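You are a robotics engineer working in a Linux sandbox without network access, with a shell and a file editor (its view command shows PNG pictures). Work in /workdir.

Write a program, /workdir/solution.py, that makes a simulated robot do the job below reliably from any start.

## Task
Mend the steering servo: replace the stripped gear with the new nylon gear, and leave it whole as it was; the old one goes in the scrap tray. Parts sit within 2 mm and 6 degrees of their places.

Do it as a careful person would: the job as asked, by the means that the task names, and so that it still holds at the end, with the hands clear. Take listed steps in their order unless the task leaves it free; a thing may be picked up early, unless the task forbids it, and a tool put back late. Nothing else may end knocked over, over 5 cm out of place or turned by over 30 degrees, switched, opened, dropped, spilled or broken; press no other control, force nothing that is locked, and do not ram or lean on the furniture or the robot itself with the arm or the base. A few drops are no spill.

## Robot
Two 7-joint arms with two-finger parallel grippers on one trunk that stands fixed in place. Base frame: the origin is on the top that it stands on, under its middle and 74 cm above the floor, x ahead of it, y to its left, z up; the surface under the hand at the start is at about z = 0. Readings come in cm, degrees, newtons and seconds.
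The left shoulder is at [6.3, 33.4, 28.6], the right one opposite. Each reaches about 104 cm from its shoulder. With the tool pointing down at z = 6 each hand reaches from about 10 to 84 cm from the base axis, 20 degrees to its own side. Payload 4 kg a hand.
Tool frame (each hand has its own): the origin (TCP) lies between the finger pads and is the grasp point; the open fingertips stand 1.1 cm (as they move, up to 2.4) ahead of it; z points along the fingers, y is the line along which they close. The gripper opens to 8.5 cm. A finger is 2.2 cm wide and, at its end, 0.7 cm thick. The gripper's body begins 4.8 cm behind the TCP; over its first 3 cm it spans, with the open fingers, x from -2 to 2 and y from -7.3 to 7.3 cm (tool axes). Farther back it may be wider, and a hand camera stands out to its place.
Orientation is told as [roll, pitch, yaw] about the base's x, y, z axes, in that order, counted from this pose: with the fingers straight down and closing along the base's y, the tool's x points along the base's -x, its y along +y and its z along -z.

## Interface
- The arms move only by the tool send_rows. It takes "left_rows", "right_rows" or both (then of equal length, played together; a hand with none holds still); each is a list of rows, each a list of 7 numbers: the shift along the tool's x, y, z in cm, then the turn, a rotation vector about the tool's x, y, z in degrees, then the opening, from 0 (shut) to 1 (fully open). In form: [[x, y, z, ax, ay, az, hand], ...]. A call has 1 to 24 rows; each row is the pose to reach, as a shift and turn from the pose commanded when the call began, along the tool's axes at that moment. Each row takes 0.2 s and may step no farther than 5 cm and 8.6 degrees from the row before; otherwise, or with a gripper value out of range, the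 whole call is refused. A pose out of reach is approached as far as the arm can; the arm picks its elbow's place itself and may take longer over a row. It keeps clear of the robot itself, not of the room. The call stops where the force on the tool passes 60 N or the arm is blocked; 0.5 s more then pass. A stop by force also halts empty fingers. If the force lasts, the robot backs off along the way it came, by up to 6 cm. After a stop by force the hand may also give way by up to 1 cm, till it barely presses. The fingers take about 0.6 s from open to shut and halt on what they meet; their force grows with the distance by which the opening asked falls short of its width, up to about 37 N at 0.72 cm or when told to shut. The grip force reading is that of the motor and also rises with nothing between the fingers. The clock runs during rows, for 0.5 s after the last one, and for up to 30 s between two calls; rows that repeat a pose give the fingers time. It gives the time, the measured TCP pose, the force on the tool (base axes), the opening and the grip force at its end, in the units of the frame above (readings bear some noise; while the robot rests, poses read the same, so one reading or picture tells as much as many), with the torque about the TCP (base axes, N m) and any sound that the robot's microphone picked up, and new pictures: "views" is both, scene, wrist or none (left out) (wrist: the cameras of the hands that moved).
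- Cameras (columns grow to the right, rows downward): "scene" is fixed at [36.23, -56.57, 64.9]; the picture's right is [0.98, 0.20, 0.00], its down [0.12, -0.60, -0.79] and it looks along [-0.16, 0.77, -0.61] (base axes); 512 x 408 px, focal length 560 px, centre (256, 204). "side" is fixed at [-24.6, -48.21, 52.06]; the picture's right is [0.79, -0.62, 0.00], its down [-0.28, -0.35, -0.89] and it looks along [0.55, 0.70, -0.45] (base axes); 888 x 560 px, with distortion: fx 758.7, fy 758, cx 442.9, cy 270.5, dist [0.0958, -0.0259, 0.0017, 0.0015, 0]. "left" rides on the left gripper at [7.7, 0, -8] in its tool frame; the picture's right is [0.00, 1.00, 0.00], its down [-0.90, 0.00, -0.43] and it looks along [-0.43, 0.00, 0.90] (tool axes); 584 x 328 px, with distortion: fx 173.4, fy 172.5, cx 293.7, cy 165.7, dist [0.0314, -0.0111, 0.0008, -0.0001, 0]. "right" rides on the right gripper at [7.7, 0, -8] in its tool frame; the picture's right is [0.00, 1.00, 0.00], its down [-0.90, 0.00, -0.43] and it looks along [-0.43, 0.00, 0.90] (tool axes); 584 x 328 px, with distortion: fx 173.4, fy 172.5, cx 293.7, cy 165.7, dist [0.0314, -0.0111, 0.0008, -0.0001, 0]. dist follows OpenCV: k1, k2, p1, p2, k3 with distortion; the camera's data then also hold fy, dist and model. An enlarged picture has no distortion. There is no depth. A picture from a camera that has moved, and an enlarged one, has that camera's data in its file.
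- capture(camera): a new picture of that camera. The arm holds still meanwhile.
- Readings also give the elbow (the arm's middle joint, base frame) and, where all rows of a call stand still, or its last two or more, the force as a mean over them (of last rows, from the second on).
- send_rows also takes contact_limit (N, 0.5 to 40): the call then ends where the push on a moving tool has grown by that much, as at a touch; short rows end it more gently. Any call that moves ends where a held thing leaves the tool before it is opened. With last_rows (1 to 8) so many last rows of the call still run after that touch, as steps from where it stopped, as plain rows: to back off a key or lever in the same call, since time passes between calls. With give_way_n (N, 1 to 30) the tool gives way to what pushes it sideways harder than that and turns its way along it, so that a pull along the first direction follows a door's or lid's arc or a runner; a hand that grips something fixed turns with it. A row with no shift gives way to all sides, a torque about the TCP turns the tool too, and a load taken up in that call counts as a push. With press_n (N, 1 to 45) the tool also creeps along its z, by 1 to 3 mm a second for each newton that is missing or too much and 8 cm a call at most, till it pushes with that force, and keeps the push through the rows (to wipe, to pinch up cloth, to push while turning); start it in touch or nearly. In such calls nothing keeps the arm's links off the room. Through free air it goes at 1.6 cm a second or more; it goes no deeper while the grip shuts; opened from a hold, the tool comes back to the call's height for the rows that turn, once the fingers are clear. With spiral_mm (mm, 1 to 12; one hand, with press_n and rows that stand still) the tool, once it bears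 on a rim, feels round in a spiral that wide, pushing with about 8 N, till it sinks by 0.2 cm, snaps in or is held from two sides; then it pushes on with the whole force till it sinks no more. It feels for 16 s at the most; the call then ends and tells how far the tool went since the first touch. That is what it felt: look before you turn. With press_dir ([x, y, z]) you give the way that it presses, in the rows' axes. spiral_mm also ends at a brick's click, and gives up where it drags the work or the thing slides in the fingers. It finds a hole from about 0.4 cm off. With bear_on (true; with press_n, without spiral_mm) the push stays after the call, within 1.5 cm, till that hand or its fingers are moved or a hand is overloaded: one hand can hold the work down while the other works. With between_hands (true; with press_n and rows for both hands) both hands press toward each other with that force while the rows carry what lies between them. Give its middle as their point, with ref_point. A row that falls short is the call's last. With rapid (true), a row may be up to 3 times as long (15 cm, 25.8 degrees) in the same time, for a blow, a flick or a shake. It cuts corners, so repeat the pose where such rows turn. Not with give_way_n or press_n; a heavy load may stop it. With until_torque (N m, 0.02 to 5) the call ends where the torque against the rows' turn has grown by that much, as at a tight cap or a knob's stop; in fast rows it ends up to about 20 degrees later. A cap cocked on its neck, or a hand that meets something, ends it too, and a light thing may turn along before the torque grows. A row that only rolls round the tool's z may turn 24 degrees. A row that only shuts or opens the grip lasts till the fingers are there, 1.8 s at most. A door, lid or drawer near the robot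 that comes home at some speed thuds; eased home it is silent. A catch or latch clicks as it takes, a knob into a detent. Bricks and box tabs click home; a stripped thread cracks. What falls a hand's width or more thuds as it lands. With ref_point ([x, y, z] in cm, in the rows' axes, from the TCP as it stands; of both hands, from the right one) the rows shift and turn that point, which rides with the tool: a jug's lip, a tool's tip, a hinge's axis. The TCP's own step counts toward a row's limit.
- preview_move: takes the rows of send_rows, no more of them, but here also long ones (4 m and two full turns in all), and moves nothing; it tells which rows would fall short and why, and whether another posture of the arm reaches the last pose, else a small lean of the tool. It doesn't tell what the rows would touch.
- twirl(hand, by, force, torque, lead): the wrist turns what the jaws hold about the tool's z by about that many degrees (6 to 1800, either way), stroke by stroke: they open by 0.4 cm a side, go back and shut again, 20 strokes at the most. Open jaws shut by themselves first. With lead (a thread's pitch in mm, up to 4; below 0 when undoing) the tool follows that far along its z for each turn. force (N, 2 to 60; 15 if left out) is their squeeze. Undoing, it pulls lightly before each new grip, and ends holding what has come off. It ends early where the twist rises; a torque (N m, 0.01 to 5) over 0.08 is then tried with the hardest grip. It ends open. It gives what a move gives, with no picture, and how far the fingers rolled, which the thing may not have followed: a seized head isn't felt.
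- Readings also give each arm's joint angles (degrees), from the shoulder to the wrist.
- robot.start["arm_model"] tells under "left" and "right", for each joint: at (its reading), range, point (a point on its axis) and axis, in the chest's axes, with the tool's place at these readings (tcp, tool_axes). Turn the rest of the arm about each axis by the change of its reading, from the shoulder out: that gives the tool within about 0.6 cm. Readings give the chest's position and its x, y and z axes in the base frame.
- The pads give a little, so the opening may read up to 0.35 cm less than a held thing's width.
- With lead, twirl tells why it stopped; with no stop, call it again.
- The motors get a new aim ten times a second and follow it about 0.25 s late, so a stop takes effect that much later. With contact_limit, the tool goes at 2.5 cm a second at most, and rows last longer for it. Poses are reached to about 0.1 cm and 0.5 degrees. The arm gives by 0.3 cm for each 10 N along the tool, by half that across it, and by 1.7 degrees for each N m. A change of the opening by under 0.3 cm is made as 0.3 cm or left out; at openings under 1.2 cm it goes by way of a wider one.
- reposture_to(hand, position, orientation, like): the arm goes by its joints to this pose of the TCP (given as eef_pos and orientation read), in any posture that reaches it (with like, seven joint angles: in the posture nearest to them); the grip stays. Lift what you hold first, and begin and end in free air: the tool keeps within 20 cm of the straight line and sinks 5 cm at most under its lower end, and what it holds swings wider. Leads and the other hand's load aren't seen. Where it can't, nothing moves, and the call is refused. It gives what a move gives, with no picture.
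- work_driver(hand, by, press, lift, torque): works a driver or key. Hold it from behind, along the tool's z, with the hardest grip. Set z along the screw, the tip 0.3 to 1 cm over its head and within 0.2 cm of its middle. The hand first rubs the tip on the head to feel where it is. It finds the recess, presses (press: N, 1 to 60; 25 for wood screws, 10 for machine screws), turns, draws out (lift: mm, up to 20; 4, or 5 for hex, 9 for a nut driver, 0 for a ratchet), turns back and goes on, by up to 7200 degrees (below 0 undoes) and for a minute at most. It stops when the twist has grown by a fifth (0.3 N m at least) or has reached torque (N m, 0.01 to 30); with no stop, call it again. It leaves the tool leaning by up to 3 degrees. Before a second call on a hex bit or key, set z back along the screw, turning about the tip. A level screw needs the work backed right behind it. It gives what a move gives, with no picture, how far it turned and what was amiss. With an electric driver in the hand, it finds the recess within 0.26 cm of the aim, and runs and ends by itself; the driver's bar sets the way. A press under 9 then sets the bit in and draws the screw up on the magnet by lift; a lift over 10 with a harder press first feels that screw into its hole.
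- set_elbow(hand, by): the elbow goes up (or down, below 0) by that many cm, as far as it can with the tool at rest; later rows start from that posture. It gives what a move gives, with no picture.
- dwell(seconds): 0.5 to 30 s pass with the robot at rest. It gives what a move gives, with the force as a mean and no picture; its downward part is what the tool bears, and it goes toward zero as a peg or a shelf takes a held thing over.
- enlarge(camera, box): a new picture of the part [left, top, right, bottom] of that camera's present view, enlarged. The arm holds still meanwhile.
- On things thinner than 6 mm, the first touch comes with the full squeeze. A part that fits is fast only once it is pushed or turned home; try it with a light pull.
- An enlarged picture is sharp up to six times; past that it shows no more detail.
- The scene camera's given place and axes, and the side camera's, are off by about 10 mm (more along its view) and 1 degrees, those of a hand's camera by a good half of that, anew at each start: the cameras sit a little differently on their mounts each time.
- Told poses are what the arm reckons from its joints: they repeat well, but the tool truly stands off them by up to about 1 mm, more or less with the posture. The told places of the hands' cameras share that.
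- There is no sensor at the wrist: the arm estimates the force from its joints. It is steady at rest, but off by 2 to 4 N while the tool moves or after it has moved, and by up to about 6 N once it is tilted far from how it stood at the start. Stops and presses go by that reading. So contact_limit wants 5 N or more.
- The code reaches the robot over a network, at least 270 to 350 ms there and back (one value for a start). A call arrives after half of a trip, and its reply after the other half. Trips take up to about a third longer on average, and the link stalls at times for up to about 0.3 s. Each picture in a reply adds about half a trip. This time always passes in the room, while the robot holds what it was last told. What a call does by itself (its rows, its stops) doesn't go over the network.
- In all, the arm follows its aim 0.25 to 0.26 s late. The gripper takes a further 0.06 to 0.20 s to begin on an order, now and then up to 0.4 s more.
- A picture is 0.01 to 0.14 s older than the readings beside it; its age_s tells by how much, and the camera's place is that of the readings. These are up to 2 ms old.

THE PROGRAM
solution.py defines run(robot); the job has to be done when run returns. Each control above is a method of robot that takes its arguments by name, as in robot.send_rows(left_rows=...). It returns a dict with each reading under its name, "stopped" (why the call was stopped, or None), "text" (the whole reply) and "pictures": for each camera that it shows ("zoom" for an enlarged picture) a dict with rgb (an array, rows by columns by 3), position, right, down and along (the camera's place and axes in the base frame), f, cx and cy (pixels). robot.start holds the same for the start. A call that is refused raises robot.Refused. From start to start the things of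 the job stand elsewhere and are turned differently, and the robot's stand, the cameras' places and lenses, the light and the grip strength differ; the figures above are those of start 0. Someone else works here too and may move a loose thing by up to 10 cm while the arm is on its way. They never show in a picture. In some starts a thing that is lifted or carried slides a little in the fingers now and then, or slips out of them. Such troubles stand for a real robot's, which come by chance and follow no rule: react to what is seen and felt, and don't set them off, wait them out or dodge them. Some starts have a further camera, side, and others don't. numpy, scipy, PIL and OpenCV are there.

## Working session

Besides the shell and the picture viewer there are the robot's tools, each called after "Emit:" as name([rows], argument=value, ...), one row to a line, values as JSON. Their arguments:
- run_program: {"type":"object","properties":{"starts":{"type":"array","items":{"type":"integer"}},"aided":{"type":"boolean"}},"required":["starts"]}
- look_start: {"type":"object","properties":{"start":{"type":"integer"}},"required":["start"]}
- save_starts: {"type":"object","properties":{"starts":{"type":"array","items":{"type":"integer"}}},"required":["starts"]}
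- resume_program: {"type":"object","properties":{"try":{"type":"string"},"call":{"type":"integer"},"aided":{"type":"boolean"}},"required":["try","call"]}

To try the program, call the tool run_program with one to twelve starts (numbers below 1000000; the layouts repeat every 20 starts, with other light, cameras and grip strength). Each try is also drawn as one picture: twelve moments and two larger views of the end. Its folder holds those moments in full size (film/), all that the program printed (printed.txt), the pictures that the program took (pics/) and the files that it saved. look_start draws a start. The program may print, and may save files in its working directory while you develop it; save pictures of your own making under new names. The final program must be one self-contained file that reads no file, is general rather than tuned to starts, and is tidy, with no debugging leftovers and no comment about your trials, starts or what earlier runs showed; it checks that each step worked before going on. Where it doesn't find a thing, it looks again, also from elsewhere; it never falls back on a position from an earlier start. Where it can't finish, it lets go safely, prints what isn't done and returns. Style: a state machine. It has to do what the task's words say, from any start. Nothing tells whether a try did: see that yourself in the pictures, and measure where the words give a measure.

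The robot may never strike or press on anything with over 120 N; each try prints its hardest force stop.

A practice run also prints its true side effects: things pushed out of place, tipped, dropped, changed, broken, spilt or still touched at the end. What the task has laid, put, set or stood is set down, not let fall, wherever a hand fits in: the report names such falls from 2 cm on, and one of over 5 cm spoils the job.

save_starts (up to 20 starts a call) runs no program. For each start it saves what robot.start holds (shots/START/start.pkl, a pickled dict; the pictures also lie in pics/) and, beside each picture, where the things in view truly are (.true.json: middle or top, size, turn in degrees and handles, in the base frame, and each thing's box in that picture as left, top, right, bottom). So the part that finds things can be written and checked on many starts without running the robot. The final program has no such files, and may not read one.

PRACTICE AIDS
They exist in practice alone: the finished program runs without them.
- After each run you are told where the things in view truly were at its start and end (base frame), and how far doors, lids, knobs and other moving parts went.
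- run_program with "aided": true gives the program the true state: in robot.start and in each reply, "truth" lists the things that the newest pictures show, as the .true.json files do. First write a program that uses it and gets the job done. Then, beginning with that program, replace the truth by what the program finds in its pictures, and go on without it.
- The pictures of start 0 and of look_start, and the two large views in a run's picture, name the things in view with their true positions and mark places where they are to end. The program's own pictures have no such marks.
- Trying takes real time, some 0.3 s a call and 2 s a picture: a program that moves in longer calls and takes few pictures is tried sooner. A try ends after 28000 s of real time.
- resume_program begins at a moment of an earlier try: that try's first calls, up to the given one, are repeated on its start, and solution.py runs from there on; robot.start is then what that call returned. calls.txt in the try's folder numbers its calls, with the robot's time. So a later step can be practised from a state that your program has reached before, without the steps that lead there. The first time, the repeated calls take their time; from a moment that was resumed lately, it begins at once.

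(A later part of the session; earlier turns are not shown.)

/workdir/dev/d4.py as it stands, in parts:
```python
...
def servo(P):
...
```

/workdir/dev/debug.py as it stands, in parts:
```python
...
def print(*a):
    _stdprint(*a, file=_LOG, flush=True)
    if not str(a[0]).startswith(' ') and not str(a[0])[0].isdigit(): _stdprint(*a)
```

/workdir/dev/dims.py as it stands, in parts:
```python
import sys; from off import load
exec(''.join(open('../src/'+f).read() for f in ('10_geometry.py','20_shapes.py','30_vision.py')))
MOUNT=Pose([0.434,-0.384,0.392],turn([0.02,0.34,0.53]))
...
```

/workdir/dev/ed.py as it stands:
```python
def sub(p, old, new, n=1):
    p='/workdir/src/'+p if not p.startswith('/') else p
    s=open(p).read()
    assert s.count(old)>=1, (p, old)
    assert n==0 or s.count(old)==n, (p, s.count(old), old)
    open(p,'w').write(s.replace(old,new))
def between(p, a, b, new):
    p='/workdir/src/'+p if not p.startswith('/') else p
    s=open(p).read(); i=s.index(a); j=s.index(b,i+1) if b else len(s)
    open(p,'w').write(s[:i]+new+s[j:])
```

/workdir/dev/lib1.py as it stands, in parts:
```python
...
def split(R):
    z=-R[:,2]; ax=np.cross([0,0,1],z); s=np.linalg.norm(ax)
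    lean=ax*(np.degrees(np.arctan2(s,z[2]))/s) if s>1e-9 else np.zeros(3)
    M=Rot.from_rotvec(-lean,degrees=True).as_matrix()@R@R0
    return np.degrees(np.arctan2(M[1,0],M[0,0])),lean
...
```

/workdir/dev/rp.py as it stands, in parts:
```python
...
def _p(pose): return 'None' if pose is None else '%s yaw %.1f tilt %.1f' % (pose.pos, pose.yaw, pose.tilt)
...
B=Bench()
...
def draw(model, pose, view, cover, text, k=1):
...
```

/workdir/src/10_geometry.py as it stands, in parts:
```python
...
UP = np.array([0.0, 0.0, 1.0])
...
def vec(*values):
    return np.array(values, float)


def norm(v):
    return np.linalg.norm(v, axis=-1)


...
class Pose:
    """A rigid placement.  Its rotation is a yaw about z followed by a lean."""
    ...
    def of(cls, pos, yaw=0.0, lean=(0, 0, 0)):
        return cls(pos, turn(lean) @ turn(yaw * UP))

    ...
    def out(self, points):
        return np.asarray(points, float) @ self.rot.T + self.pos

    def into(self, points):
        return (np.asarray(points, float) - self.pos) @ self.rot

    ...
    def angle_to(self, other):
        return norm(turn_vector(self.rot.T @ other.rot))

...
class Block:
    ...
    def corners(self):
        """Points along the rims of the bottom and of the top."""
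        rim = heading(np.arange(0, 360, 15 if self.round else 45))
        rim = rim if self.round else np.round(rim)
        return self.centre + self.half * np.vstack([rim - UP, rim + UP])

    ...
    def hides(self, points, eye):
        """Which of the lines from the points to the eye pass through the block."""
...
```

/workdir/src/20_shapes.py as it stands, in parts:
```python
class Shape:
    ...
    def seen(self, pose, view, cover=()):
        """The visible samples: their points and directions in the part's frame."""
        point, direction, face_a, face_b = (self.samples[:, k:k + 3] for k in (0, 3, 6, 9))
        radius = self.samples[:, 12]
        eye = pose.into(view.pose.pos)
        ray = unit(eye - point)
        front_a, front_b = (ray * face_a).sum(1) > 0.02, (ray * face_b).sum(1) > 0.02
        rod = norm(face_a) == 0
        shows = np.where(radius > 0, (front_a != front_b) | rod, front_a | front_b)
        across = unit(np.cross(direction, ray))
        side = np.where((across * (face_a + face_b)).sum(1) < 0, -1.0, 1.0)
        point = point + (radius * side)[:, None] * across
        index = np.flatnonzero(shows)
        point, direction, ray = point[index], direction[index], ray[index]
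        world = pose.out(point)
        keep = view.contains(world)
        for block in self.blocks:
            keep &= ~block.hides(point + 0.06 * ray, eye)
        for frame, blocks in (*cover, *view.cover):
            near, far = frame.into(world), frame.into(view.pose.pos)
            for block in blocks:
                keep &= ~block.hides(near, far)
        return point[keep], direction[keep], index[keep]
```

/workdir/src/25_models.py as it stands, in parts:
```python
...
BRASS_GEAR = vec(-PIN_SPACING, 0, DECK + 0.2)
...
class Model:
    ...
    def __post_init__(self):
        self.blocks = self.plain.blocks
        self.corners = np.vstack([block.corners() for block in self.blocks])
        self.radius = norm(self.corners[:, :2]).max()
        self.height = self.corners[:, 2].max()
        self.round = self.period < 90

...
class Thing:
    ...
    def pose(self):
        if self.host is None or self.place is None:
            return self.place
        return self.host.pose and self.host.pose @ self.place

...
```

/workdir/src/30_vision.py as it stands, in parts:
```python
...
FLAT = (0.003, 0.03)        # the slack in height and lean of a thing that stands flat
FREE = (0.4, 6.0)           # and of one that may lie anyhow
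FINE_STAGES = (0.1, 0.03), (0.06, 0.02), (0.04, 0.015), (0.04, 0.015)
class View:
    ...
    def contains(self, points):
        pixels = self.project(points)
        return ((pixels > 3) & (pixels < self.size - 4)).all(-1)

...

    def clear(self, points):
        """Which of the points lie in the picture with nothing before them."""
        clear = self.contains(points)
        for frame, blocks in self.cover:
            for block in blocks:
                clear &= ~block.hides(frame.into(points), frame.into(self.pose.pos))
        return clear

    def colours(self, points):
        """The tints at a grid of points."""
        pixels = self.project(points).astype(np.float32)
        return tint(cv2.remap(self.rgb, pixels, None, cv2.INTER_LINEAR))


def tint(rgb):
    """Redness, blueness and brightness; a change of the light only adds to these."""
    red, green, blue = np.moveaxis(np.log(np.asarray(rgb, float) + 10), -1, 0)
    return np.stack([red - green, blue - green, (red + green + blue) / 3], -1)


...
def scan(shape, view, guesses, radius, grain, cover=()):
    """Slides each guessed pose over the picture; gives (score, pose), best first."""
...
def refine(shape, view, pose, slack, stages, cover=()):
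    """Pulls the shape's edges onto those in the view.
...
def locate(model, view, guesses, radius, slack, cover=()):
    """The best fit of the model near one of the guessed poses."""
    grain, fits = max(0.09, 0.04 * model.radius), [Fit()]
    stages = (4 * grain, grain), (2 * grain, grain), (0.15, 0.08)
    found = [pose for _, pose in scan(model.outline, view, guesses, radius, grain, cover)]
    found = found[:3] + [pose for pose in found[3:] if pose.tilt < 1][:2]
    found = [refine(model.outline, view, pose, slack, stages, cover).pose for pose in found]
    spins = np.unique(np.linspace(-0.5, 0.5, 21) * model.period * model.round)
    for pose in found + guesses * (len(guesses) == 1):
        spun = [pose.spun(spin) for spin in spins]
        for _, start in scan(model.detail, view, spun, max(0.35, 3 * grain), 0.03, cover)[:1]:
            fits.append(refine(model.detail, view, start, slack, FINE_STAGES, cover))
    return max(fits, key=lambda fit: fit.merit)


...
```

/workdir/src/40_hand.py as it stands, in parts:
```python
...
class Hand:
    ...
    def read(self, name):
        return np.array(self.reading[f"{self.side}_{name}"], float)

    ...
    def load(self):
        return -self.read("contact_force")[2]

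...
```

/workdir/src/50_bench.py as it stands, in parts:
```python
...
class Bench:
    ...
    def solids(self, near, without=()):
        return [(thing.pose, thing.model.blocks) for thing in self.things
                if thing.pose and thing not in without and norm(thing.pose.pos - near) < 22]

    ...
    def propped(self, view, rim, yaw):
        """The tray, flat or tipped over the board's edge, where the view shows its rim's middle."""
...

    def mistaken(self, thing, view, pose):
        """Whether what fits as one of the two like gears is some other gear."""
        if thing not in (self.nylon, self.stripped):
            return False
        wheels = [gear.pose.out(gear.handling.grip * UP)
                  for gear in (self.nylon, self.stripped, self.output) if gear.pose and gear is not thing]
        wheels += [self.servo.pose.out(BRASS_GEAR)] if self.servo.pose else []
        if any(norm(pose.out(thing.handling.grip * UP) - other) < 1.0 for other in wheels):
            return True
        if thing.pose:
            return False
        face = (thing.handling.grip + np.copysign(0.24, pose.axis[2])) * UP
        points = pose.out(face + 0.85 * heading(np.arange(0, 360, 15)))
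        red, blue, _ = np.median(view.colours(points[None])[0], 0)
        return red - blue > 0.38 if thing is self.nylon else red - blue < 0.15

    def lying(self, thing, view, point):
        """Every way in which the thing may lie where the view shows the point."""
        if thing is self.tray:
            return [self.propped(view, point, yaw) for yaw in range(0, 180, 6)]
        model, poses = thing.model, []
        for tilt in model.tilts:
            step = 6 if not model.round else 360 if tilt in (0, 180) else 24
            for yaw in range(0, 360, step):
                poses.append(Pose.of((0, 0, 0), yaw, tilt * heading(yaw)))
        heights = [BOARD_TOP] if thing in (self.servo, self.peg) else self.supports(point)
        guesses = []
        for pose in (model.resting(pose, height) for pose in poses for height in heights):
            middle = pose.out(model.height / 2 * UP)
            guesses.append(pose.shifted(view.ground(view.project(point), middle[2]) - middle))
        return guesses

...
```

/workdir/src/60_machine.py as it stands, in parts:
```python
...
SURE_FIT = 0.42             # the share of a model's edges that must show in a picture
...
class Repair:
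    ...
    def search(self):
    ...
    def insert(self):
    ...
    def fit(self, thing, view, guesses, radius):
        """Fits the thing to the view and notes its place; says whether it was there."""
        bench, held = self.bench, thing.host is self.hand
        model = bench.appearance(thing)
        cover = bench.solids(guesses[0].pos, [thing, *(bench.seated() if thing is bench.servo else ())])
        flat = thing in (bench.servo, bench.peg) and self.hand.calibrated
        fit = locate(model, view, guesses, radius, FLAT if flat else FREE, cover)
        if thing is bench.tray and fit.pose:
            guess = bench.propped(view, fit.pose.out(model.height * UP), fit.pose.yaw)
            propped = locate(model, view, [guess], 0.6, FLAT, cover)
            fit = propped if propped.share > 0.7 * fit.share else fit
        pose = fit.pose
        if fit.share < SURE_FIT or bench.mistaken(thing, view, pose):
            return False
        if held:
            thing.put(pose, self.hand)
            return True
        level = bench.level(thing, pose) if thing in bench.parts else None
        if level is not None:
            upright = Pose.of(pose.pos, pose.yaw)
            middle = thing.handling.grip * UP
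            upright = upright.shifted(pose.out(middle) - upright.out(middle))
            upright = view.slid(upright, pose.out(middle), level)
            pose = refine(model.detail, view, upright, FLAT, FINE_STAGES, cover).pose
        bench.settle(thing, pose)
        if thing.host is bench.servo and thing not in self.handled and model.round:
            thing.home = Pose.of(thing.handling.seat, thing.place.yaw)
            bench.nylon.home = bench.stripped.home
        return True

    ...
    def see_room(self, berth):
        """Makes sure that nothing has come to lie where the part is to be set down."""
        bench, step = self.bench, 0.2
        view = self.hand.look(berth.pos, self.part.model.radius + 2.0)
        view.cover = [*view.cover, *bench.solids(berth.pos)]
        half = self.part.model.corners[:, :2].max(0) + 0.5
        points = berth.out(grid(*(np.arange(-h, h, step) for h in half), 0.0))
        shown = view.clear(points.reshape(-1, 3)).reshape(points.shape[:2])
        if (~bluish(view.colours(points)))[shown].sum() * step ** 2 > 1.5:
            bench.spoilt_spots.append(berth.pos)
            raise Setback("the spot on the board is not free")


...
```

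View /tmp/m.png

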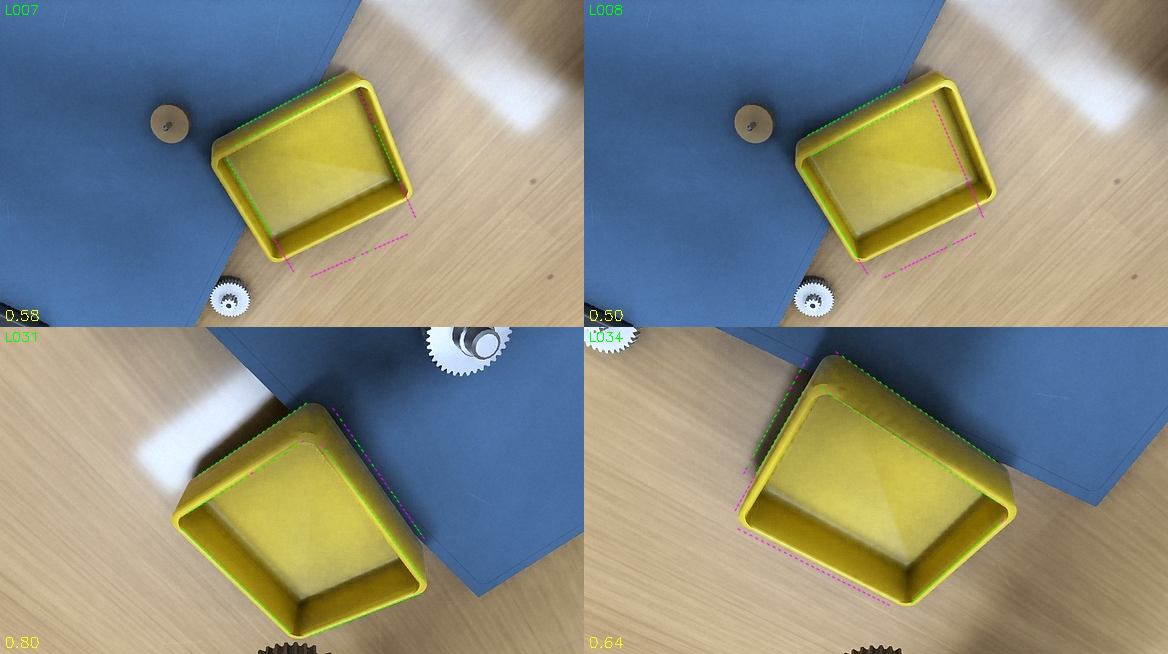

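```bash
cd /workdir && cat > /tmp/index.py <<'E'
import glob,pickle,json
rows=[]
for fn in sorted(glob.glob('/workdir/runs/0*/L*.pkl')):
    try: d=pickle.load(open(fn,'rb'))
    except Exception as e: continue
    if 'name' not in d: continue
    rows.append((fn,d['name'],len(d['guesses']),float(d['share']),d.get('held')))
json.dump(rows,open('/workdir/dev/index.json','w'))
from collections import Counter
print(Counter((r[1]) for r in rows)); print(Counter(r[0].split('/')[3][:3] for r in rows))
E
python /tmp/index.py; nproc
```

```text
Counter({'servo': 702, 'stripped gear': 373, 'gear cover': 322, 'servo horn': 305, 'output gear': 300, 'nylon gear': 246, 'scrap tray': 237, 'peg': 111})
Counter({'023': 902, '017': 844, '013': 477, '021': 190, '012': 85, '011': 79, '010': 19})
2
```

```bash
cd /workdir && cat > /tmp/col.py <<'E'
import sys; sys.argv=sys.argv[:1]
exec(open('/workdir/dev/rp.py').read().split("if __name__")[0])
from collections import defaultdict
rows=json.load(open('/workdir/dev/index.json')); T=defaultdict(list)
for fn,name,n,share,held in rows:
    if share<0.42 or name=='servo' or fn.split('/')[3][:3]<'013': continue
    d=load(fn); v=d['view']; m=d['model']; pose=d['result']
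    pts=pose.out(np.vstack([b.centre+0.75*(b.corners()-b.centre) for b in m.blocks]))
    v.cover=[*v.cover,*d['cover']]
    c=v.clear(pts)
    if c.sum()<3: T[name].append((9,9,9,0,fn)); continue
    t=np.median(v.colours(pts[c][None])[0],0)-tint(m.colour)
    T[name].append((*t,c.mean(),fn))
for k,L in T.items():
    a=np.array([l[:4] for l in L]); ok=a[:,0]<8
    print(k,len(L),'unseen',(~ok).sum(),'wanted',tint(next(t for t in B.things if t.name==k).model.colour))
    print(np.percentile(a[ok],[0,1,10,50,90,99,100],axis=0).T)
    d=norm(a[:,:2]); 
    for i in np.argsort(-d)[:4]: print('   ',L[i][4][14:],a[i])
E
python /tmp/col.py
```

```text
scrap tray 221 unseen 0 wanted [ 0.16 -1.2   5.  ]
[[-0.1  -0.08 -0.05  0.03  0.05  0.07  0.09]
 [-0.22 -0.13 -0.06  0.1   0.33  0.79  0.82]
 [-1.01 -0.94 -0.62 -0.46 -0.19 -0.05 -0.03]
 [ 0.93  0.98  1.    1.    1.    1.    1.  ]]
    021_start118/L042.pkl [-0.08  0.82 -0.36  1.  ]
    021_start118/L033.pkl [-0.1   0.81 -0.25  1.  ]
    021_start118/L031.pkl [-0.1   0.8  -0.18  1.  ]
    023_start101/L007.pkl [ 0.03  0.72 -1.01  1.  ]
peg 67 unseen 0 wanted [ 0.2  -0.32  5.12]
[[-0.13 -0.13 -0.12 -0.04 -0.01  0.01  0.01]
 [-0.03 -0.03 -0.01  0.05  0.15  0.16  0.17]
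 [-0.44 -0.34 -0.18 -0.07  0.12  0.22  0.23]
 [ 1.    1.    1.    1.    1.    1.    1.  ]]
    021_start113/L022.pkl [-0.13  0.17 -0.06  1.  ]
    023_start113/L023.pkl [-0.13  0.16 -0.11  1.  ]
    023_start105/L009.pkl [-0.13  0.16  0.11  1.  ]
    017_start105/L008.pkl [-0.12  0.16  0.1   1.  ]
nylon gear 182 unseen 0 wanted [ 0.01 -0.05  5.52]
[[-0.1  -0.1  -0.08  0.    0.03  0.04  0.05]
 [-0.07 -0.07 -0.02  0.01  0.1   0.15  0.15]
 [-1.23 -1.18 -0.97 -0.28 -0.04  0.06  0.06]
 [ 0.98  1.    1.    1.    1.    1.    1.  ]]
    021_start113/L038.pkl [-0.1   0.15 -0.2   1.  ]
    023_start113/L044.pkl [-0.1   0.15 -0.18  1.  ]
    017_start113/L039.pkl [-0.1   0.15 -0.25  1.  ]
    023_start113/L050.pkl [-0.1   0.15 -0.24  1.  ]
servo horn 286 unseen 0 wanted [-0.45  0.55  4.54]
[[-0.17 -0.17 -0.13 -0.03  0.17  0.25  0.33]
 [-0.57 -0.52 -0.35  0.01  0.1   0.19  0.2 ]
 [-1.05 -0.9  -0.58  0.14  0.76  0.92  0.98]
 [ 0.75  0.83  0.85  1.    1.    1.    1.  ]]
    017_start111/L069.pkl [ 0.33 -0.57  0.84  0.9 ]
    023_start102/L074.pkl [ 0.33 -0.55  0.98  0.88]
    023_start108/L063.pkl [ 0.22 -0.52  0.93  1.  ]
    017_start110/L067.pkl [ 0.18 -0.53  0.93  0.85]
gear cover 301 unseen 1 wanted [ 1.01 -0.05  4.49]
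[[-0.45 -0.41 -0.32 -0.11 -0.01  0.03  0.05]
 [-0.1  -0.09 -0.06  0.    0.11  0.16  0.16]
 [-0.97 -0.89 -0.56 -0.09  0.26  0.48  0.66]
 [ 0.38  0.38  0.5   1.    1.    1.    1.  ]]
    023_start105/L057.pkl [9. 9. 9. 0.]
    017_start106/L016.pkl [-0.45  0.05  0.43  0.5 ]
    017_start104/L058.pkl [-0.44  0.02  0.48  0.56]
    023_start105/L020.pkl [-0.42  0.11  0.38  1.  ]
output gear 269 unseen 0 wanted [ 0.03 -0.03  5.16]
[[-0.14 -0.13 -0.09 -0.03  0.01  0.03  0.04]
 [-0.07 -0.06 -0.02  0.03  0.11  0.16  0.16]
 [-1.33 -1.13 -0.9  -0.4   0.26  0.4   0.41]
 [ 0.96  0.97  0.97  0.99  1.    1.    1.  ]]
    021_start113/L046.pkl [-0.13  0.16 -0.33  0.97]
    017_start113/L047.pkl [-0.14  0.16 -0.38  0.98]
    023_start113/L052.pkl [-0.13  0.16 -0.37  0.98]
    021_start113/L024.pkl [-0.14  0.16 -0.52  1.  ]
stripped gear 322 unseen 0 wanted [ 0.26 -0.37  4.52]
[[-0.26 -0.24 -0.12 -0.07 -0.02  0.03  0.05]
 [-0.27 -0.07  0.02  0.12  0.15  0.27  0.29]
 [-1.3  -0.98 -0.76 -0.11  0.26  0.84  0.97]
 [ 0.15  0.34  0.83  1.    1.    1.    1.  ]]
    023_start113/L036.pkl [-0.18  0.29  0.01  1.  ]
    023_start113/L037.pkl [-0.18  0.28 -0.22  1.  ]
    021_start113/L032.pkl [-0.18  0.28 -0.13  1.  ]
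    021_start113/L035.pkl [-0.18  0.27 -0.11  1.  ]
```

```bash
cd /workdir && cat > /tmp/e.py <<'E'
import sys; sys.path.insert(0,'/workdir/dev')
from ed import *
between('50_bench.py','    def mistaken(self','    def lying(self','''    def mistaken(self, part, view, pose, cover):
        """Whether what fits as the part is something else, going by its place and its colour."""
        wheels = [other.pose.out(other.handling.grip * UP) for other in self.parts
                  if other.pose and other.model.round and other is not part]
        wheels += [self.servo.pose.out(BRASS_GEAR)] if self.servo.pose else []
        if part.model.round and any(norm(pose.out(part.handling.grip * UP) - wheel) < 1.0
                                    for wheel in wheels):
            return True
        if part.pose:
            return False
        body = pose.out(part.model.core)
        shown = view.clear(body, cover)
        if shown.mean() < 0.25:
            return True
        warmth = vec(1, -1, 0)
        seen = np.median(view.colours(body[None, shown])[0] @ warmth)
        wanted = tint(part.model.colour) @ warmth
        return abs(seen - wanted) > 0.3 + 0.5 * abs(wanted)

''')
sub('50_bench.py','''            return [self.propped(view, point, yaw) for yaw in range(0, 180, 6)]
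''','''            outward = self.board.rot @ (np.sign(self.board.into(point)) * vec(1, 1, 0))
            return [self.propped(view, point + shift * outward, yaw)
                    for shift in (-1.0, 1.0) for yaw in range(0, 180, 6)]
''')
sub('25_models.py','''        self.radius = norm(self.corners[:, :2]).max()
''','''        self.core = np.vstack([(3 * block.corners() + block.centre) / 4 for block in self.blocks])
        self.radius = norm(self.corners[:, :2]).max()
''')
sub('30_vision.py','''    def clear(self, points):
        """Which of the points lie in the picture with nothing before them."""
        clear = self.contains(points)
        for frame, blocks in self.cover:
''','''    def clear(self, points, cover=()):
        """Which of the points lie in the picture with nothing before them."""
        clear = self.contains(points)
        for frame, blocks in (*cover, *self.cover):
''')
sub('20_shapes.py','''        world = pose.out(point)
        keep = view.contains(world)
        for block in self.blocks:
            keep &= ~block.hides(point + 0.06 * ray, eye)
        for frame, blocks in (*cover, *view.cover):
            near, far = frame.into(world), frame.into(view.pose.pos)
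            for block in blocks:
                keep &= ~block.hides(near, far)
''','''        keep = view.clear(pose.out(point), cover)
        for block in self.blocks:
            keep &= ~block.hides(point + 0.06 * ray, eye)
''')
sub('30_vision.py','''            for block in blocks:
                clear &= ~block.hides(frame.into(points), frame.into(self.pose.pos))
''','''            near, far = frame.into(points), frame.into(self.pose.pos)
            for block in blocks:
                clear &= ~block.hides(near, far)
''')
sub('30_vision.py','''    found = [pose for _, pose in scan(model.outline, view, guesses, radius, grain, cover)]
    found = found[:3] + [pose for pose in found[3:] if pose.tilt < 1][:2]
''','''    ranked = [pose for _, pose in scan(model.outline, view, guesses, radius, grain, cover)]
    found = ranked[:3] + [pose for pose in ranked[3:] if pose.tilt < 1][:1]
    for pose in ranked[3:]:
        if len(found) < 7 and all(pose.angle_to(other) > 15 for other in found):
            found.append(pose)
''')
sub('60_machine.py','''        if fit.share < SURE_FIT or bench.mistaken(thing, view, pose):
''','''        if fit.share < SURE_FIT or thing in bench.parts and bench.mistaken(thing, view, pose, cover):
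''')
sub('60_machine.py','''        view.cover = [*view.cover, *bench.solids(berth.pos)]
''','')
sub('60_machine.py','''        shown = view.clear(points.reshape(-1, 3)).reshape(points.shape[:2])
''','''        shown = view.clear(points.reshape(-1, 3), bench.solids(berth.pos)).reshape(points.shape[:2])
''')
E
python /tmp/e.py; cat > dev/traytest.py <<'E'
import sys,re; A=sys.argv[1:]; sys.argv=sys.argv[:1]
exec(open('/workdir/dev/rp.py').read().split("if __name__")[0])
def truth(fn,name):
    s=int(re.search(r'start(\d+)',fn).group(1))%20
    for f in glob.glob(f'/workdir/shots/{s}/pics/*.true.json'):
        for x in json.load(open(f))['things']:
            if x['name']==name: return x
for fn,name,n,share,held in json.load(open('/workdir/dev/index.json')):
    if name!='scrap tray' or n<10: continue
    if not any(k in fn for k in A): continue
    d=load(fn); x=truth(fn,'repair board'); B.board=Pose.of((*x['centre'][:2],0),x['yaw']); t=time.time(); v=d['view']
    pt=d['guesses'][0].out(2.6*UP)
    f=locate(d['model'],v,B.lying(B.tray,v,pt),2.5,FREE,d['cover'])
    g=B.propped(v,f.pose.out(2.6*UP),f.pose.yaw); f2=locate(d['model'],v,[g],0.6,FLAT,d['cover'])
    if f.share<0.8 or abs(f.share-share)>0.06 or f2.share<0.75: print(fn[-21:-4],'was %.2f | %.2f'%(share,f.share),_p(f.pose),'| %.2f'%f2.share,_p(f2.pose),'%.1fs'%(time.time()-t), truth(fn,'scrap tray')['yaw'])
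E
python dev/traytest.py 023_ 021_ 017_
```

```text
017_start100/L007 was 0.76 | 0.93 [14.55 -2.97  0.64] yaw 164.8 tilt 7.0 | 0.82 [14.6  -2.98  0.73] yaw 164.5 tilt 8.4 0.6s -15.0
017_start100/L031 was 0.70 | 0.83 [13.72 -3.81  0.08] yaw 175.4 tilt 8.1 | 0.64 [13.69 -3.65  0.63] yaw 175.9 tilt 8.8 0.7s -15.0
017_start101/L007 was 0.89 | 0.72 [7.7  7.74 1.75] yaw 125.1 tilt 0.8 | 0.93 [7.24 8.03 1.1 ] yaw 125.0 tilt 0.0 0.5s -55.0
017_start103/L007 was 0.84 | 0.93 [35.19  6.88  0.31] yaw 30.4 tilt 0.2 | 0.90 [35.37  6.85  1.1 ] yaw 30.3 tilt 0.0 0.6s -150.0
017_start105/L007 was 0.81 | 0.91 [22.81 -4.24  1.12] yaw 114.7 tilt 1.1 | 0.88 [22.79 -4.23  1.1 ] yaw 114.7 tilt 0.0 0.6s -66.0
017_start109/L007 was 0.62 | 0.80 [13.65  1.4   0.78] yaw 113.6 tilt 7.0 | 0.73 [13.62  1.44  0.68] yaw 113.8 tilt 7.5 0.7s 114.0
017_start109/L031 was 0.62 | 0.76 [14.14  2.64  0.09] yaw 89.9 tilt 7.9 | 0.82 [14.23  2.5   0.66] yaw 89.9 tilt 9.5 0.7s 114.0
017_start111/L007 was 0.79 | 0.93 [26.96 -5.09  0.27] yaw 39.3 tilt 1.7 | 0.80 [27.12 -5.02  1.1 ] yaw 39.2 tilt 0.0 0.6s 39.0
017_start113/L031 was 0.55 | 0.82 [ 15.69 -17.03   0.17] yaw 92.0 tilt 5.4 | 0.57 [ 16.13 -17.16   0.63] yaw 91.8 tilt 10.7 0.7s -116.0
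017_start117/L007 was 0.65 | 0.84 [17.67 -9.38  0.92] yaw -2.4 tilt 11.9 | 0.83 [17.65 -9.37  0.87] yaw -2.4 tilt 11.2 0.6s 178.0
021_start109/L007 was 0.64 | 0.80 [13.63  1.4   0.75] yaw 113.6 tilt 7.0 | 0.72 [13.6   1.43  0.68] yaw 113.7 tilt 7.5 0.7s 114.0
021_start109/L031 was 0.61 | 0.87 [14.2   2.48  0.58] yaw 90.4 tilt 8.9 | 0.74 [14.24  2.47  0.65] yaw 90.2 tilt 9.4 0.7s 114.0
021_start113/L007 was 0.78 | 0.88 [ 17.03 -15.9    0.03] yaw 62.8 tilt 6.4 | 0.77 [ 17.24 -15.97   0.87] yaw 62.8 tilt 9.8 0.5s -116.0
021_start113/L031 was 0.76 | 0.84 [ 16.28 -16.73   0.34] yaw 85.6 tilt 5.3 | 0.62 [ 16.52 -16.75   0.72] yaw 85.4 tilt 9.8 0.6s -116.0
021_start113/L070 was 0.74 | 0.91 [ 15.59 -17.54   0.66] yaw 98.1 tilt 9.8 | 0.47 [ 15.49 -17.67   0.  ] yaw 98.0 tilt 0.0 0.6s -116.0
021_start118/L007 was 0.64 | 0.81 [ 13.1  -12.6    0.47] yaw 19.1 tilt 7.6 | 0.70 [ 13.17 -12.76   0.77] yaw 19.0 tilt 8.5 0.7s -160.0
021_start118/L031 was 0.50 | 0.92 [ 12.13 -11.82   0.65] yaw 5.0 tilt 7.5 | 0.58 [ 12.18 -11.8    0.63] yaw 5.4 tilt 8.8 0.7s -160.0
023_start100/L031 was 0.70 | 0.77 [13.67 -3.86  0.03] yaw 175.8 tilt 7.9 | 0.69 [13.64 -3.7   0.63] yaw 176.4 tilt 8.8 0.7s -15.0
023_start100/L034 was 0.84 | 0.84 [13.71 -3.82  0.11] yaw 175.9 tilt 8.0 | 0.74 [13.66 -3.7   0.63] yaw 176.3 tilt 8.8 0.7s -15.0
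023_start100/L038 was 0.92 | 0.92 [13.59 -3.71  0.65] yaw 176.5 tilt 7.8 | 0.69 [13.58 -3.76  0.59] yaw 176.9 tilt 8.2 0.7s -15.0
023_start101/L007 was 0.68 | 0.68 [7.91 7.88 1.77] yaw 124.8 tilt 0.1 | 0.93 [7.24 8.03 1.1 ] yaw 125.0 tilt 0.0 0.5s -55.0
023_start101/L066 was 0.82 | 0.68 [7.25 8.01 1.28] yaw 124.9 tilt 9.0 | 0.92 [7.27 8.06 1.1 ] yaw 124.9 tilt 0.0 0.6s -55.0
023_start102/L007 was 0.78 | 0.78 [23.38 -3.22  1.46] yaw 17.6 tilt 6.5 | 0.91 [23.05 -3.35  1.1 ] yaw 18.2 tilt 0.0 0.5s -162.0
023_start102/L031 was 0.64 | 0.64 [23.25 -3.33  0.55] yaw 18.4 tilt 3.7 | 0.79 [23.07 -3.28  1.1 ] yaw 18.0 tilt 0.0 0.6s -162.0
023_start102/L035 was 0.64 | 0.64 [23.26 -3.31  0.54] yaw 18.5 tilt 3.8 | 0.78 [23.04 -3.24  1.1 ] yaw 17.8 tilt 0.0 0.6s -162.0
023_start102/L069 was 0.93 | 0.82 [23.05 -3.28  1.05] yaw 17.8 tilt 4.5 | 0.93 [23.11 -3.27  1.1 ] yaw 18.0 tilt 0.0 0.6s -162.0
023_start108/L031 was 0.71 | 0.93 [32.88  6.43  0.51] yaw 8.4 tilt 1.2 | 0.93 [33.    6.52  1.1 ] yaw 8.4 tilt 0.0 0.7s -172.0
023_start108/L070 was 0.66 | 0.66 [33.93  5.96  1.21] yaw 98.4 tilt 1.7 | 0.45 [33.9   5.95  1.1 ] yaw 98.4 tilt 0.0 0.7s -172.0
023_start109/L007 was 0.68 | 0.80 [13.61  1.4   0.73] yaw 113.6 tilt 6.9 | 0.72 [13.59  1.42  0.68] yaw 113.7 tilt 7.5 0.7s 114.0
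023_start109/L031 was 0.85 | 0.74 [14.09  2.61  0.05] yaw 89.5 tilt 7.9 | 0.75 [14.21  2.47  0.66] yaw 89.6 tilt 9.5 0.7s 114.0
023_start109/L034 was 0.75 | 0.71 [14.14  2.42  0.17] yaw 89.5 tilt 6.2 | 0.72 [14.21  2.49  0.67] yaw 89.7 tilt 9.6 0.7s 114.0
023_start109/L038 was 0.76 | 0.76 [14.17  2.57  0.67] yaw 88.6 tilt 5.7 | 0.69 [14.15  2.54  0.65] yaw 88.9 tilt 9.5 0.8s 114.0
023_start109/L090 was 0.58 | 0.72 [13.36  3.   -0.08] yaw 82.7 tilt 0.8 | 0.55 [13.76  2.97  0.59] yaw 82.6 tilt 10.0 0.8s 114.0
023_start109/L092 was 0.59 | 0.76 [13.11  3.06 -0.44] yaw 82.8 tilt 2.6 | 0.64 [13.66  2.98  0.59] yaw 82.7 tilt 10.0 0.7s 114.0
023_start109/L094 was 0.62 | 0.80 [13.33  3.05  0.21] yaw 82.8 tilt 4.9 | 0.48 [13.39  3.09 -0.  ] yaw 82.8 tilt 0.0 0.7s 114.0
023_start109/L096 was 0.69 | 0.76 [13.09  2.72  0.31] yaw 99.1 tilt 3.3 | 0.87 [13.28  2.73  0.62] yaw 99.4 tilt 7.9 0.8s 114.0
023_start109/L098 was 0.81 | 0.68 [12.86  2.59 -0.09] yaw 98.1 tilt 1.4 | 0.72 [13.5   2.75  0.62] yaw 99.1 tilt 7.9 0.7s 114.0
023_start112/L007 was 0.83 | 0.93 [27.97 -3.41  1.2 ] yaw 89.1 tilt 0.4 | 0.93 [27.98 -3.4   1.1 ] yaw 89.0 tilt 0.0 0.7s 89.0
023_start113/L007 was 0.58 | 0.87 [ 16.97 -15.89  -0.03] yaw 62.7 tilt 6.2 | 0.75 [ 17.2  -15.96   0.86] yaw 62.6 tilt 9.6 0.5s -116.0
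023_start113/L034 was 0.64 | 0.87 [ 15.97 -17.13   0.26] yaw 91.4 tilt 9.5 | 0.60 [ 16.17 -17.11   0.63] yaw 91.3 tilt 10.7 0.6s -116.0
023_start113/L038 was 0.66 | 0.81 [ 15.83 -17.13   0.29] yaw 91.6 tilt 4.8 | 0.82 [ 16.03 -17.11   0.65] yaw 91.5 tilt 9.5 0.7s -116.0
023_start113/L072 was 0.66 | 0.80 [ 15.7  -17.47   0.16] yaw 96.1 tilt 5.0 | 0.90 [ 15.72 -17.44   0.59] yaw 96.3 tilt 10.0 0.6s -116.0
023_start115/L035 was 0.80 | 0.92 [29.72 -5.84  1.07] yaw 26.6 tilt 0.6 | 0.85 [29.72 -5.83  1.1 ] yaw 26.7 tilt 0.0 0.7s -153.0
023_start115/L066 was 0.73 | 0.89 [29.77 -5.82  1.11] yaw 26.6 tilt 0.6 | 0.90 [29.77 -5.83  1.1 ] yaw 26.6 tilt 0.0 0.7s -153.0
023_start118/L007 was 0.81 | 0.81 [ 13.16 -12.59   0.41] yaw 19.1 tilt 7.7 | 0.75 [ 13.24 -12.79   0.78] yaw 19.0 tilt 8.6 0.7s -160.0
023_start118/L034 was 0.80 | 0.79 [ 12.38 -12.18  -0.03] yaw 5.4 tilt 8.7 | 0.93 [ 12.2  -11.9    0.66] yaw 6.2 tilt 8.1 0.7s -160.0
023_start118/L038 was 0.81 | 0.90 [ 12.29 -12.     0.16] yaw 5.7 tilt 7.5 | 0.92 [ 12.16 -11.87   0.66] yaw 5.8 tilt 8.0 0.7s -160.0
```

```bash
cd /workdir && cat > /tmp/t.py <<'E'
import sys,re; sys.argv=sys.argv[:1]
exec(open('/workdir/dev/traytest.py').read().split("for fn,name")[0])
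ims=[]
for fn in ('/workdir/runs/023_start108/L070.pkl','/workdir/runs/023_start109/L090.pkl'):
    d=load(fn); x=truth(fn,'repair board'); B.board=Pose.of((*x['centre'][:2],0),x['yaw']); v=d['view']; m=d['model']
    pt=d['guesses'][0].out(2.6*UP)
    G=B.lying(B.tray,v,pt); grain=0.04*m.radius
    r=scan(m.outline,v,G,2.5,grain,d['cover'])
    for s,p in r[:10]:
        stages = (4 * grain, grain), (2 * grain, grain), (0.15, 0.08)
        f=refine(m.outline,v,p,FREE,stages,d['cover']); f2=refine(m.detail,v,f.pose,FREE,FINE_STAGES,d['cover'])
        print('%.2f'%s,_p(p),'|',_p(f.pose),'%.2f %.2f'%(f.share,f2.share))
    f=locate(m,v,G,2.5,FREE,d['cover'])
    ims.append(draw(m,f.pose,v,d['cover'],'%.2f'%f.share))
cv2.imwrite('/tmp/m.png',np.hstack(ims)[...,::-1])
E
python /tmp/t.py
```

```text
0.66 [33.05  6.92  1.1 ] yaw 6.0 tilt 0.0 | [33.3   6.82  1.35] yaw 8.2 tilt 5.7 0.62 0.64
0.63 [33.11  6.56  1.1 ] yaw 6.0 tilt 0.0 | [33.23  6.75  1.22] yaw 7.6 tilt 6.4 0.60 0.58
0.62 [33.11  6.84  1.1 ] yaw 12.0 tilt 0.0 | [33.29  6.84  1.38] yaw 8.4 tilt 5.6 0.62 0.64
0.59 [33.05  6.9   1.1 ] yaw 12.0 tilt 0.0 | [33.15  6.84  1.13] yaw 8.7 tilt 7.6 0.63 0.58
0.54 [33.33  6.64  1.1 ] yaw 0.0 tilt 0.0 | [33.23  6.7   1.08] yaw 6.7 tilt 7.7 0.59 0.46
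0.48 [33.26  6.7   1.1 ] yaw 0.0 tilt 0.0 | [33.26  6.73  1.15] yaw 6.7 tilt 7.7 0.58 0.50
0.46 [33.25  6.7   1.1 ] yaw 18.0 tilt 0.0 | [33.19  6.79  1.19] yaw 11.9 tilt 3.4 0.50 0.30
0.45 [33.93  6.31  1.1 ] yaw 96.0 tilt 0.0 | [33.74  6.3   1.02] yaw 98.4 tilt 0.5 0.54 0.58
0.43 [33.94  6.31  1.1 ] yaw 102.0 tilt 0.0 | [33.74  6.3   1.02] yaw 98.4 tilt 0.5 0.54 0.58
0.42 [33.06  7.18  1.1 ] yaw 18.0 tilt 0.0 | [33.14  6.89  1.11] yaw 8.9 tilt 7.4 0.60 0.52
0.61 [13.22  3.07 -0.  ] yaw 78.0 tilt 0.0 | [13.28  2.96 -0.18] yaw 82.9 tilt 1.5 0.74 0.73
0.61 [14.01  3.27  0.87] yaw 84.0 tilt 13.6 | [14.19  3.39  1.19] yaw 83.7 tilt 12.2 0.72 0.65
0.57 [13.87  3.3   0.58] yaw 84.0 tilt 9.2 | [13.95  3.23  0.76] yaw 82.6 tilt 6.4 0.58 0.55
0.55 [14.01  3.3   0.85] yaw 78.0 tilt 13.7 | [13.92  3.23  0.74] yaw 82.9 tilt 10.0 0.62 0.67
0.51 [13.69  3.15  0.59] yaw 90.0 tilt 10.0 | [13.64  3.05  0.31] yaw 82.3 tilt 3.7 0.61 0.61
0.50 [14.18  3.48  0.87] yaw 90.0 tilt 12.5 | [14.2   3.4   1.15] yaw 83.7 tilt 8.7 0.66 0.61
0.44 [13.98  3.49  0.87] yaw 72.0 tilt 12.8 | [13.86  3.35  0.97] yaw 79.8 tilt 6.0 0.56 0.47
0.43 [13.03  4.17  0.63] yaw 0.0 tilt 8.8 | [12.98  4.21  0.8 ] yaw -2.5 tilt 4.1 0.44 0.29
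0.42 [14.59  3.94  0.88] yaw 174.0 tilt 12.3 | [14.78  3.83  1.07] yaw 172.9 tilt 13.5 0.44 0.34
0.41 [13.23  4.11  0.63] yaw 174.0 tilt 8.2 | [13.19  3.99  0.9 ] yaw 172.9 tilt 4.7 0.41 0.34
```

View /tmp/m.png

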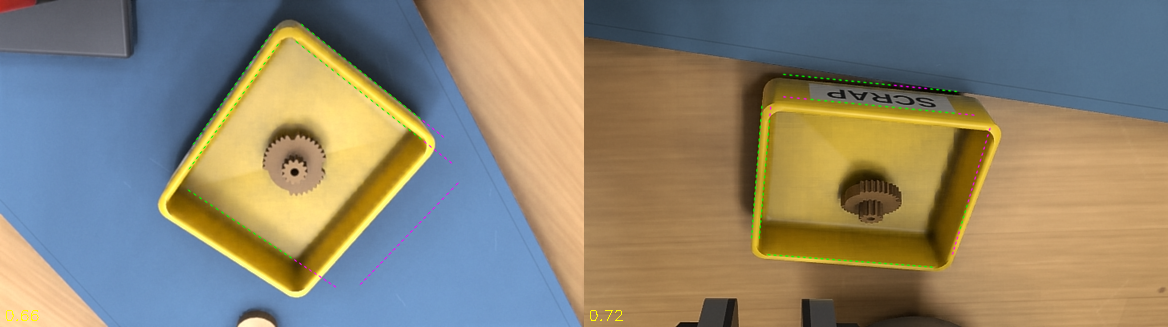

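```bash
cd /workdir && cat > dev/traytest.py <<'E'
import sys,re; A=sys.argv[1:]; sys.argv=sys.argv[:1]
exec(open('/workdir/dev/rp.py').read().split("if __name__")[0])
def truth(fn,name):
    s=int(re.search(r'start(\d+)',fn).group(1))%20
    for f in glob.glob(f'/workdir/shots/{s}/pics/*.true.json'):
        for x in json.load(open(f))['things']:
            if x['name']==name: return x
S=[]
for fn,name,n,share,held in json.load(open('/workdir/dev/index.json')):
    if name!='scrap tray' or n<10: continue
    if not any(k in fn for k in A): continue
    d=load(fn); x=truth(fn,'repair board'); B.board=Pose.of((*x['centre'][:2],0),x['yaw']); t=time.time(); v=d['view']; m=d['model']; c=d['cover']
    pt=d['guesses'][0].out(2.6*UP)
    f=locate(m,v,B.lying(B.tray,v,pt),2.5,FREE,c)
    rim=f.pose.out(2.6*UP)
    F=[locate(m,v,[B.propped(v,rim,f.pose.yaw+s)],1.2,FLAT,c) for s in (0,90)]
    f2=max(F,key=lambda f:f.merit)
    S.append((f.share,f2.share,min(x.share for x in F)))
    if f2.share<0.7 or F[1] is f2 or S[-1][2]>f2.share-0.15: print(fn[-21:-4],'was %.2f | %.2f'%(share,f.share),_p(f.pose),'| %.2f %.2f'%(F[0].share,F[1].share),_p(f2.pose),'%.1fs'%(time.time()-t), truth(fn,'scrap tray')['yaw'])
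print(len(S),np.percentile(S,[0,10,50,90,100],axis=0).T)
E
python dev/traytest.py 023_ 021_ 017_ 013_
```

```text
017_start100/L031 was 0.70 | 0.83 [13.72 -3.81  0.08] yaw 175.4 tilt 8.1 | 0.64 0.53 [13.69 -3.65  0.63] yaw 175.9 tilt 8.8 0.8s -15.0
017_start113/L031 was 0.55 | 0.82 [ 15.69 -17.03   0.17] yaw 92.0 tilt 5.4 | 0.57 0.45 [ 16.13 -17.16   0.63] yaw 91.8 tilt 10.7 0.7s -116.0
021_start113/L031 was 0.76 | 0.84 [ 16.28 -16.73   0.34] yaw 85.6 tilt 5.3 | 0.62 0.66 [ 17.19 -16.05   0.75] yaw 175.4 tilt 9.0 0.7s -116.0
021_start113/L070 was 0.74 | 0.91 [ 15.59 -17.54   0.66] yaw 98.1 tilt 9.8 | 0.47 0.40 [ 15.49 -17.67   0.  ] yaw 98.0 tilt 0.0 0.6s -116.0
021_start118/L007 was 0.64 | 0.81 [ 13.1  -12.6    0.47] yaw 19.1 tilt 7.6 | 0.70 0.42 [ 13.17 -12.76   0.77] yaw 19.0 tilt 8.5 0.7s -160.0
021_start118/L031 was 0.50 | 0.92 [ 12.13 -11.82   0.65] yaw 5.0 tilt 7.5 | 0.58 0.47 [ 12.18 -11.8    0.63] yaw 5.4 tilt 8.8 0.7s -160.0
023_start100/L031 was 0.70 | 0.77 [13.67 -3.86  0.03] yaw 175.8 tilt 7.9 | 0.69 0.54 [13.64 -3.7   0.63] yaw 176.4 tilt 8.8 0.8s -15.0
023_start100/L038 was 0.92 | 0.92 [13.59 -3.71  0.65] yaw 176.5 tilt 7.8 | 0.69 0.45 [13.58 -3.76  0.59] yaw 176.9 tilt 8.2 0.7s -15.0
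023_start108/L070 was 0.66 | 0.66 [33.93  5.96  1.21] yaw 98.4 tilt 1.7 | 0.45 0.59 [33.01  6.57  1.1 ] yaw -171.6 tilt 0.0 0.8s -172.0
023_start109/L038 was 0.76 | 0.76 [14.17  2.57  0.67] yaw 88.6 tilt 5.7 | 0.69 0.35 [14.15  2.54  0.65] yaw 88.9 tilt 9.5 0.8s 114.0
023_start109/L090 was 0.58 | 0.72 [13.36  3.   -0.08] yaw 82.7 tilt 0.8 | 0.55 0.40 [13.76  2.97  0.59] yaw 82.6 tilt 10.0 0.8s 114.0
023_start109/L092 was 0.59 | 0.76 [13.11  3.06 -0.44] yaw 82.8 tilt 2.6 | 0.64 0.44 [13.66  2.98  0.59] yaw 82.7 tilt 10.0 0.8s 114.0
023_start109/L094 was 0.62 | 0.80 [13.33  3.05  0.21] yaw 82.8 tilt 4.9 | 0.48 0.39 [13.39  3.09 -0.  ] yaw 82.8 tilt 0.0 0.8s 114.0
023_start113/L034 was 0.64 | 0.87 [ 15.97 -17.13   0.26] yaw 91.4 tilt 9.5 | 0.60 0.34 [ 16.17 -17.11   0.63] yaw 91.3 tilt 10.7 0.8s -116.0
86 [[0.64 0.72 0.88 0.93 0.94]
 [0.47 0.65 0.87 0.93 0.94]
 [0.24 0.35 0.45 0.58 0.63]]
```

```bash
cd /workdir && cat > /tmp/t.py <<'E'
import sys,re; sys.argv=sys.argv[:1]
exec(open('/workdir/dev/rp.py').read().split("if __name__")[0])
ims=[]
for fn in ('021_start118/L042','023_start101/L007','021_start113/L031','023_start102/L031','023_start109/L090','017_start117/L007'):
    d=load('/workdir/runs/'+fn+'.pkl'); v=d['view']
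    t=tint(cv2.GaussianBlur(v.rgb,(0,0),1.0))
    y=-t[...,1]-1.5*np.maximum(t[...,0],0)
    g=np.clip(y*300,0,255).astype(np.uint8)
    ims.append(cv2.resize(np.hstack([v.rgb,np.dstack([g]*3)]),None,fx=0.6,fy=0.6,interpolation=cv2.INTER_AREA))
h=min(i.shape[0] for i in ims); w=min(i.shape[1] for i in ims); ims=[i[:h,:w] for i in ims]
cv2.imwrite('/tmp/m.png',np.vstack([np.hstack(ims[k:k+2]) for k in (0,2,4)])[...,::-1])
E
python /tmp/t.py
```

```text
(no output)
```

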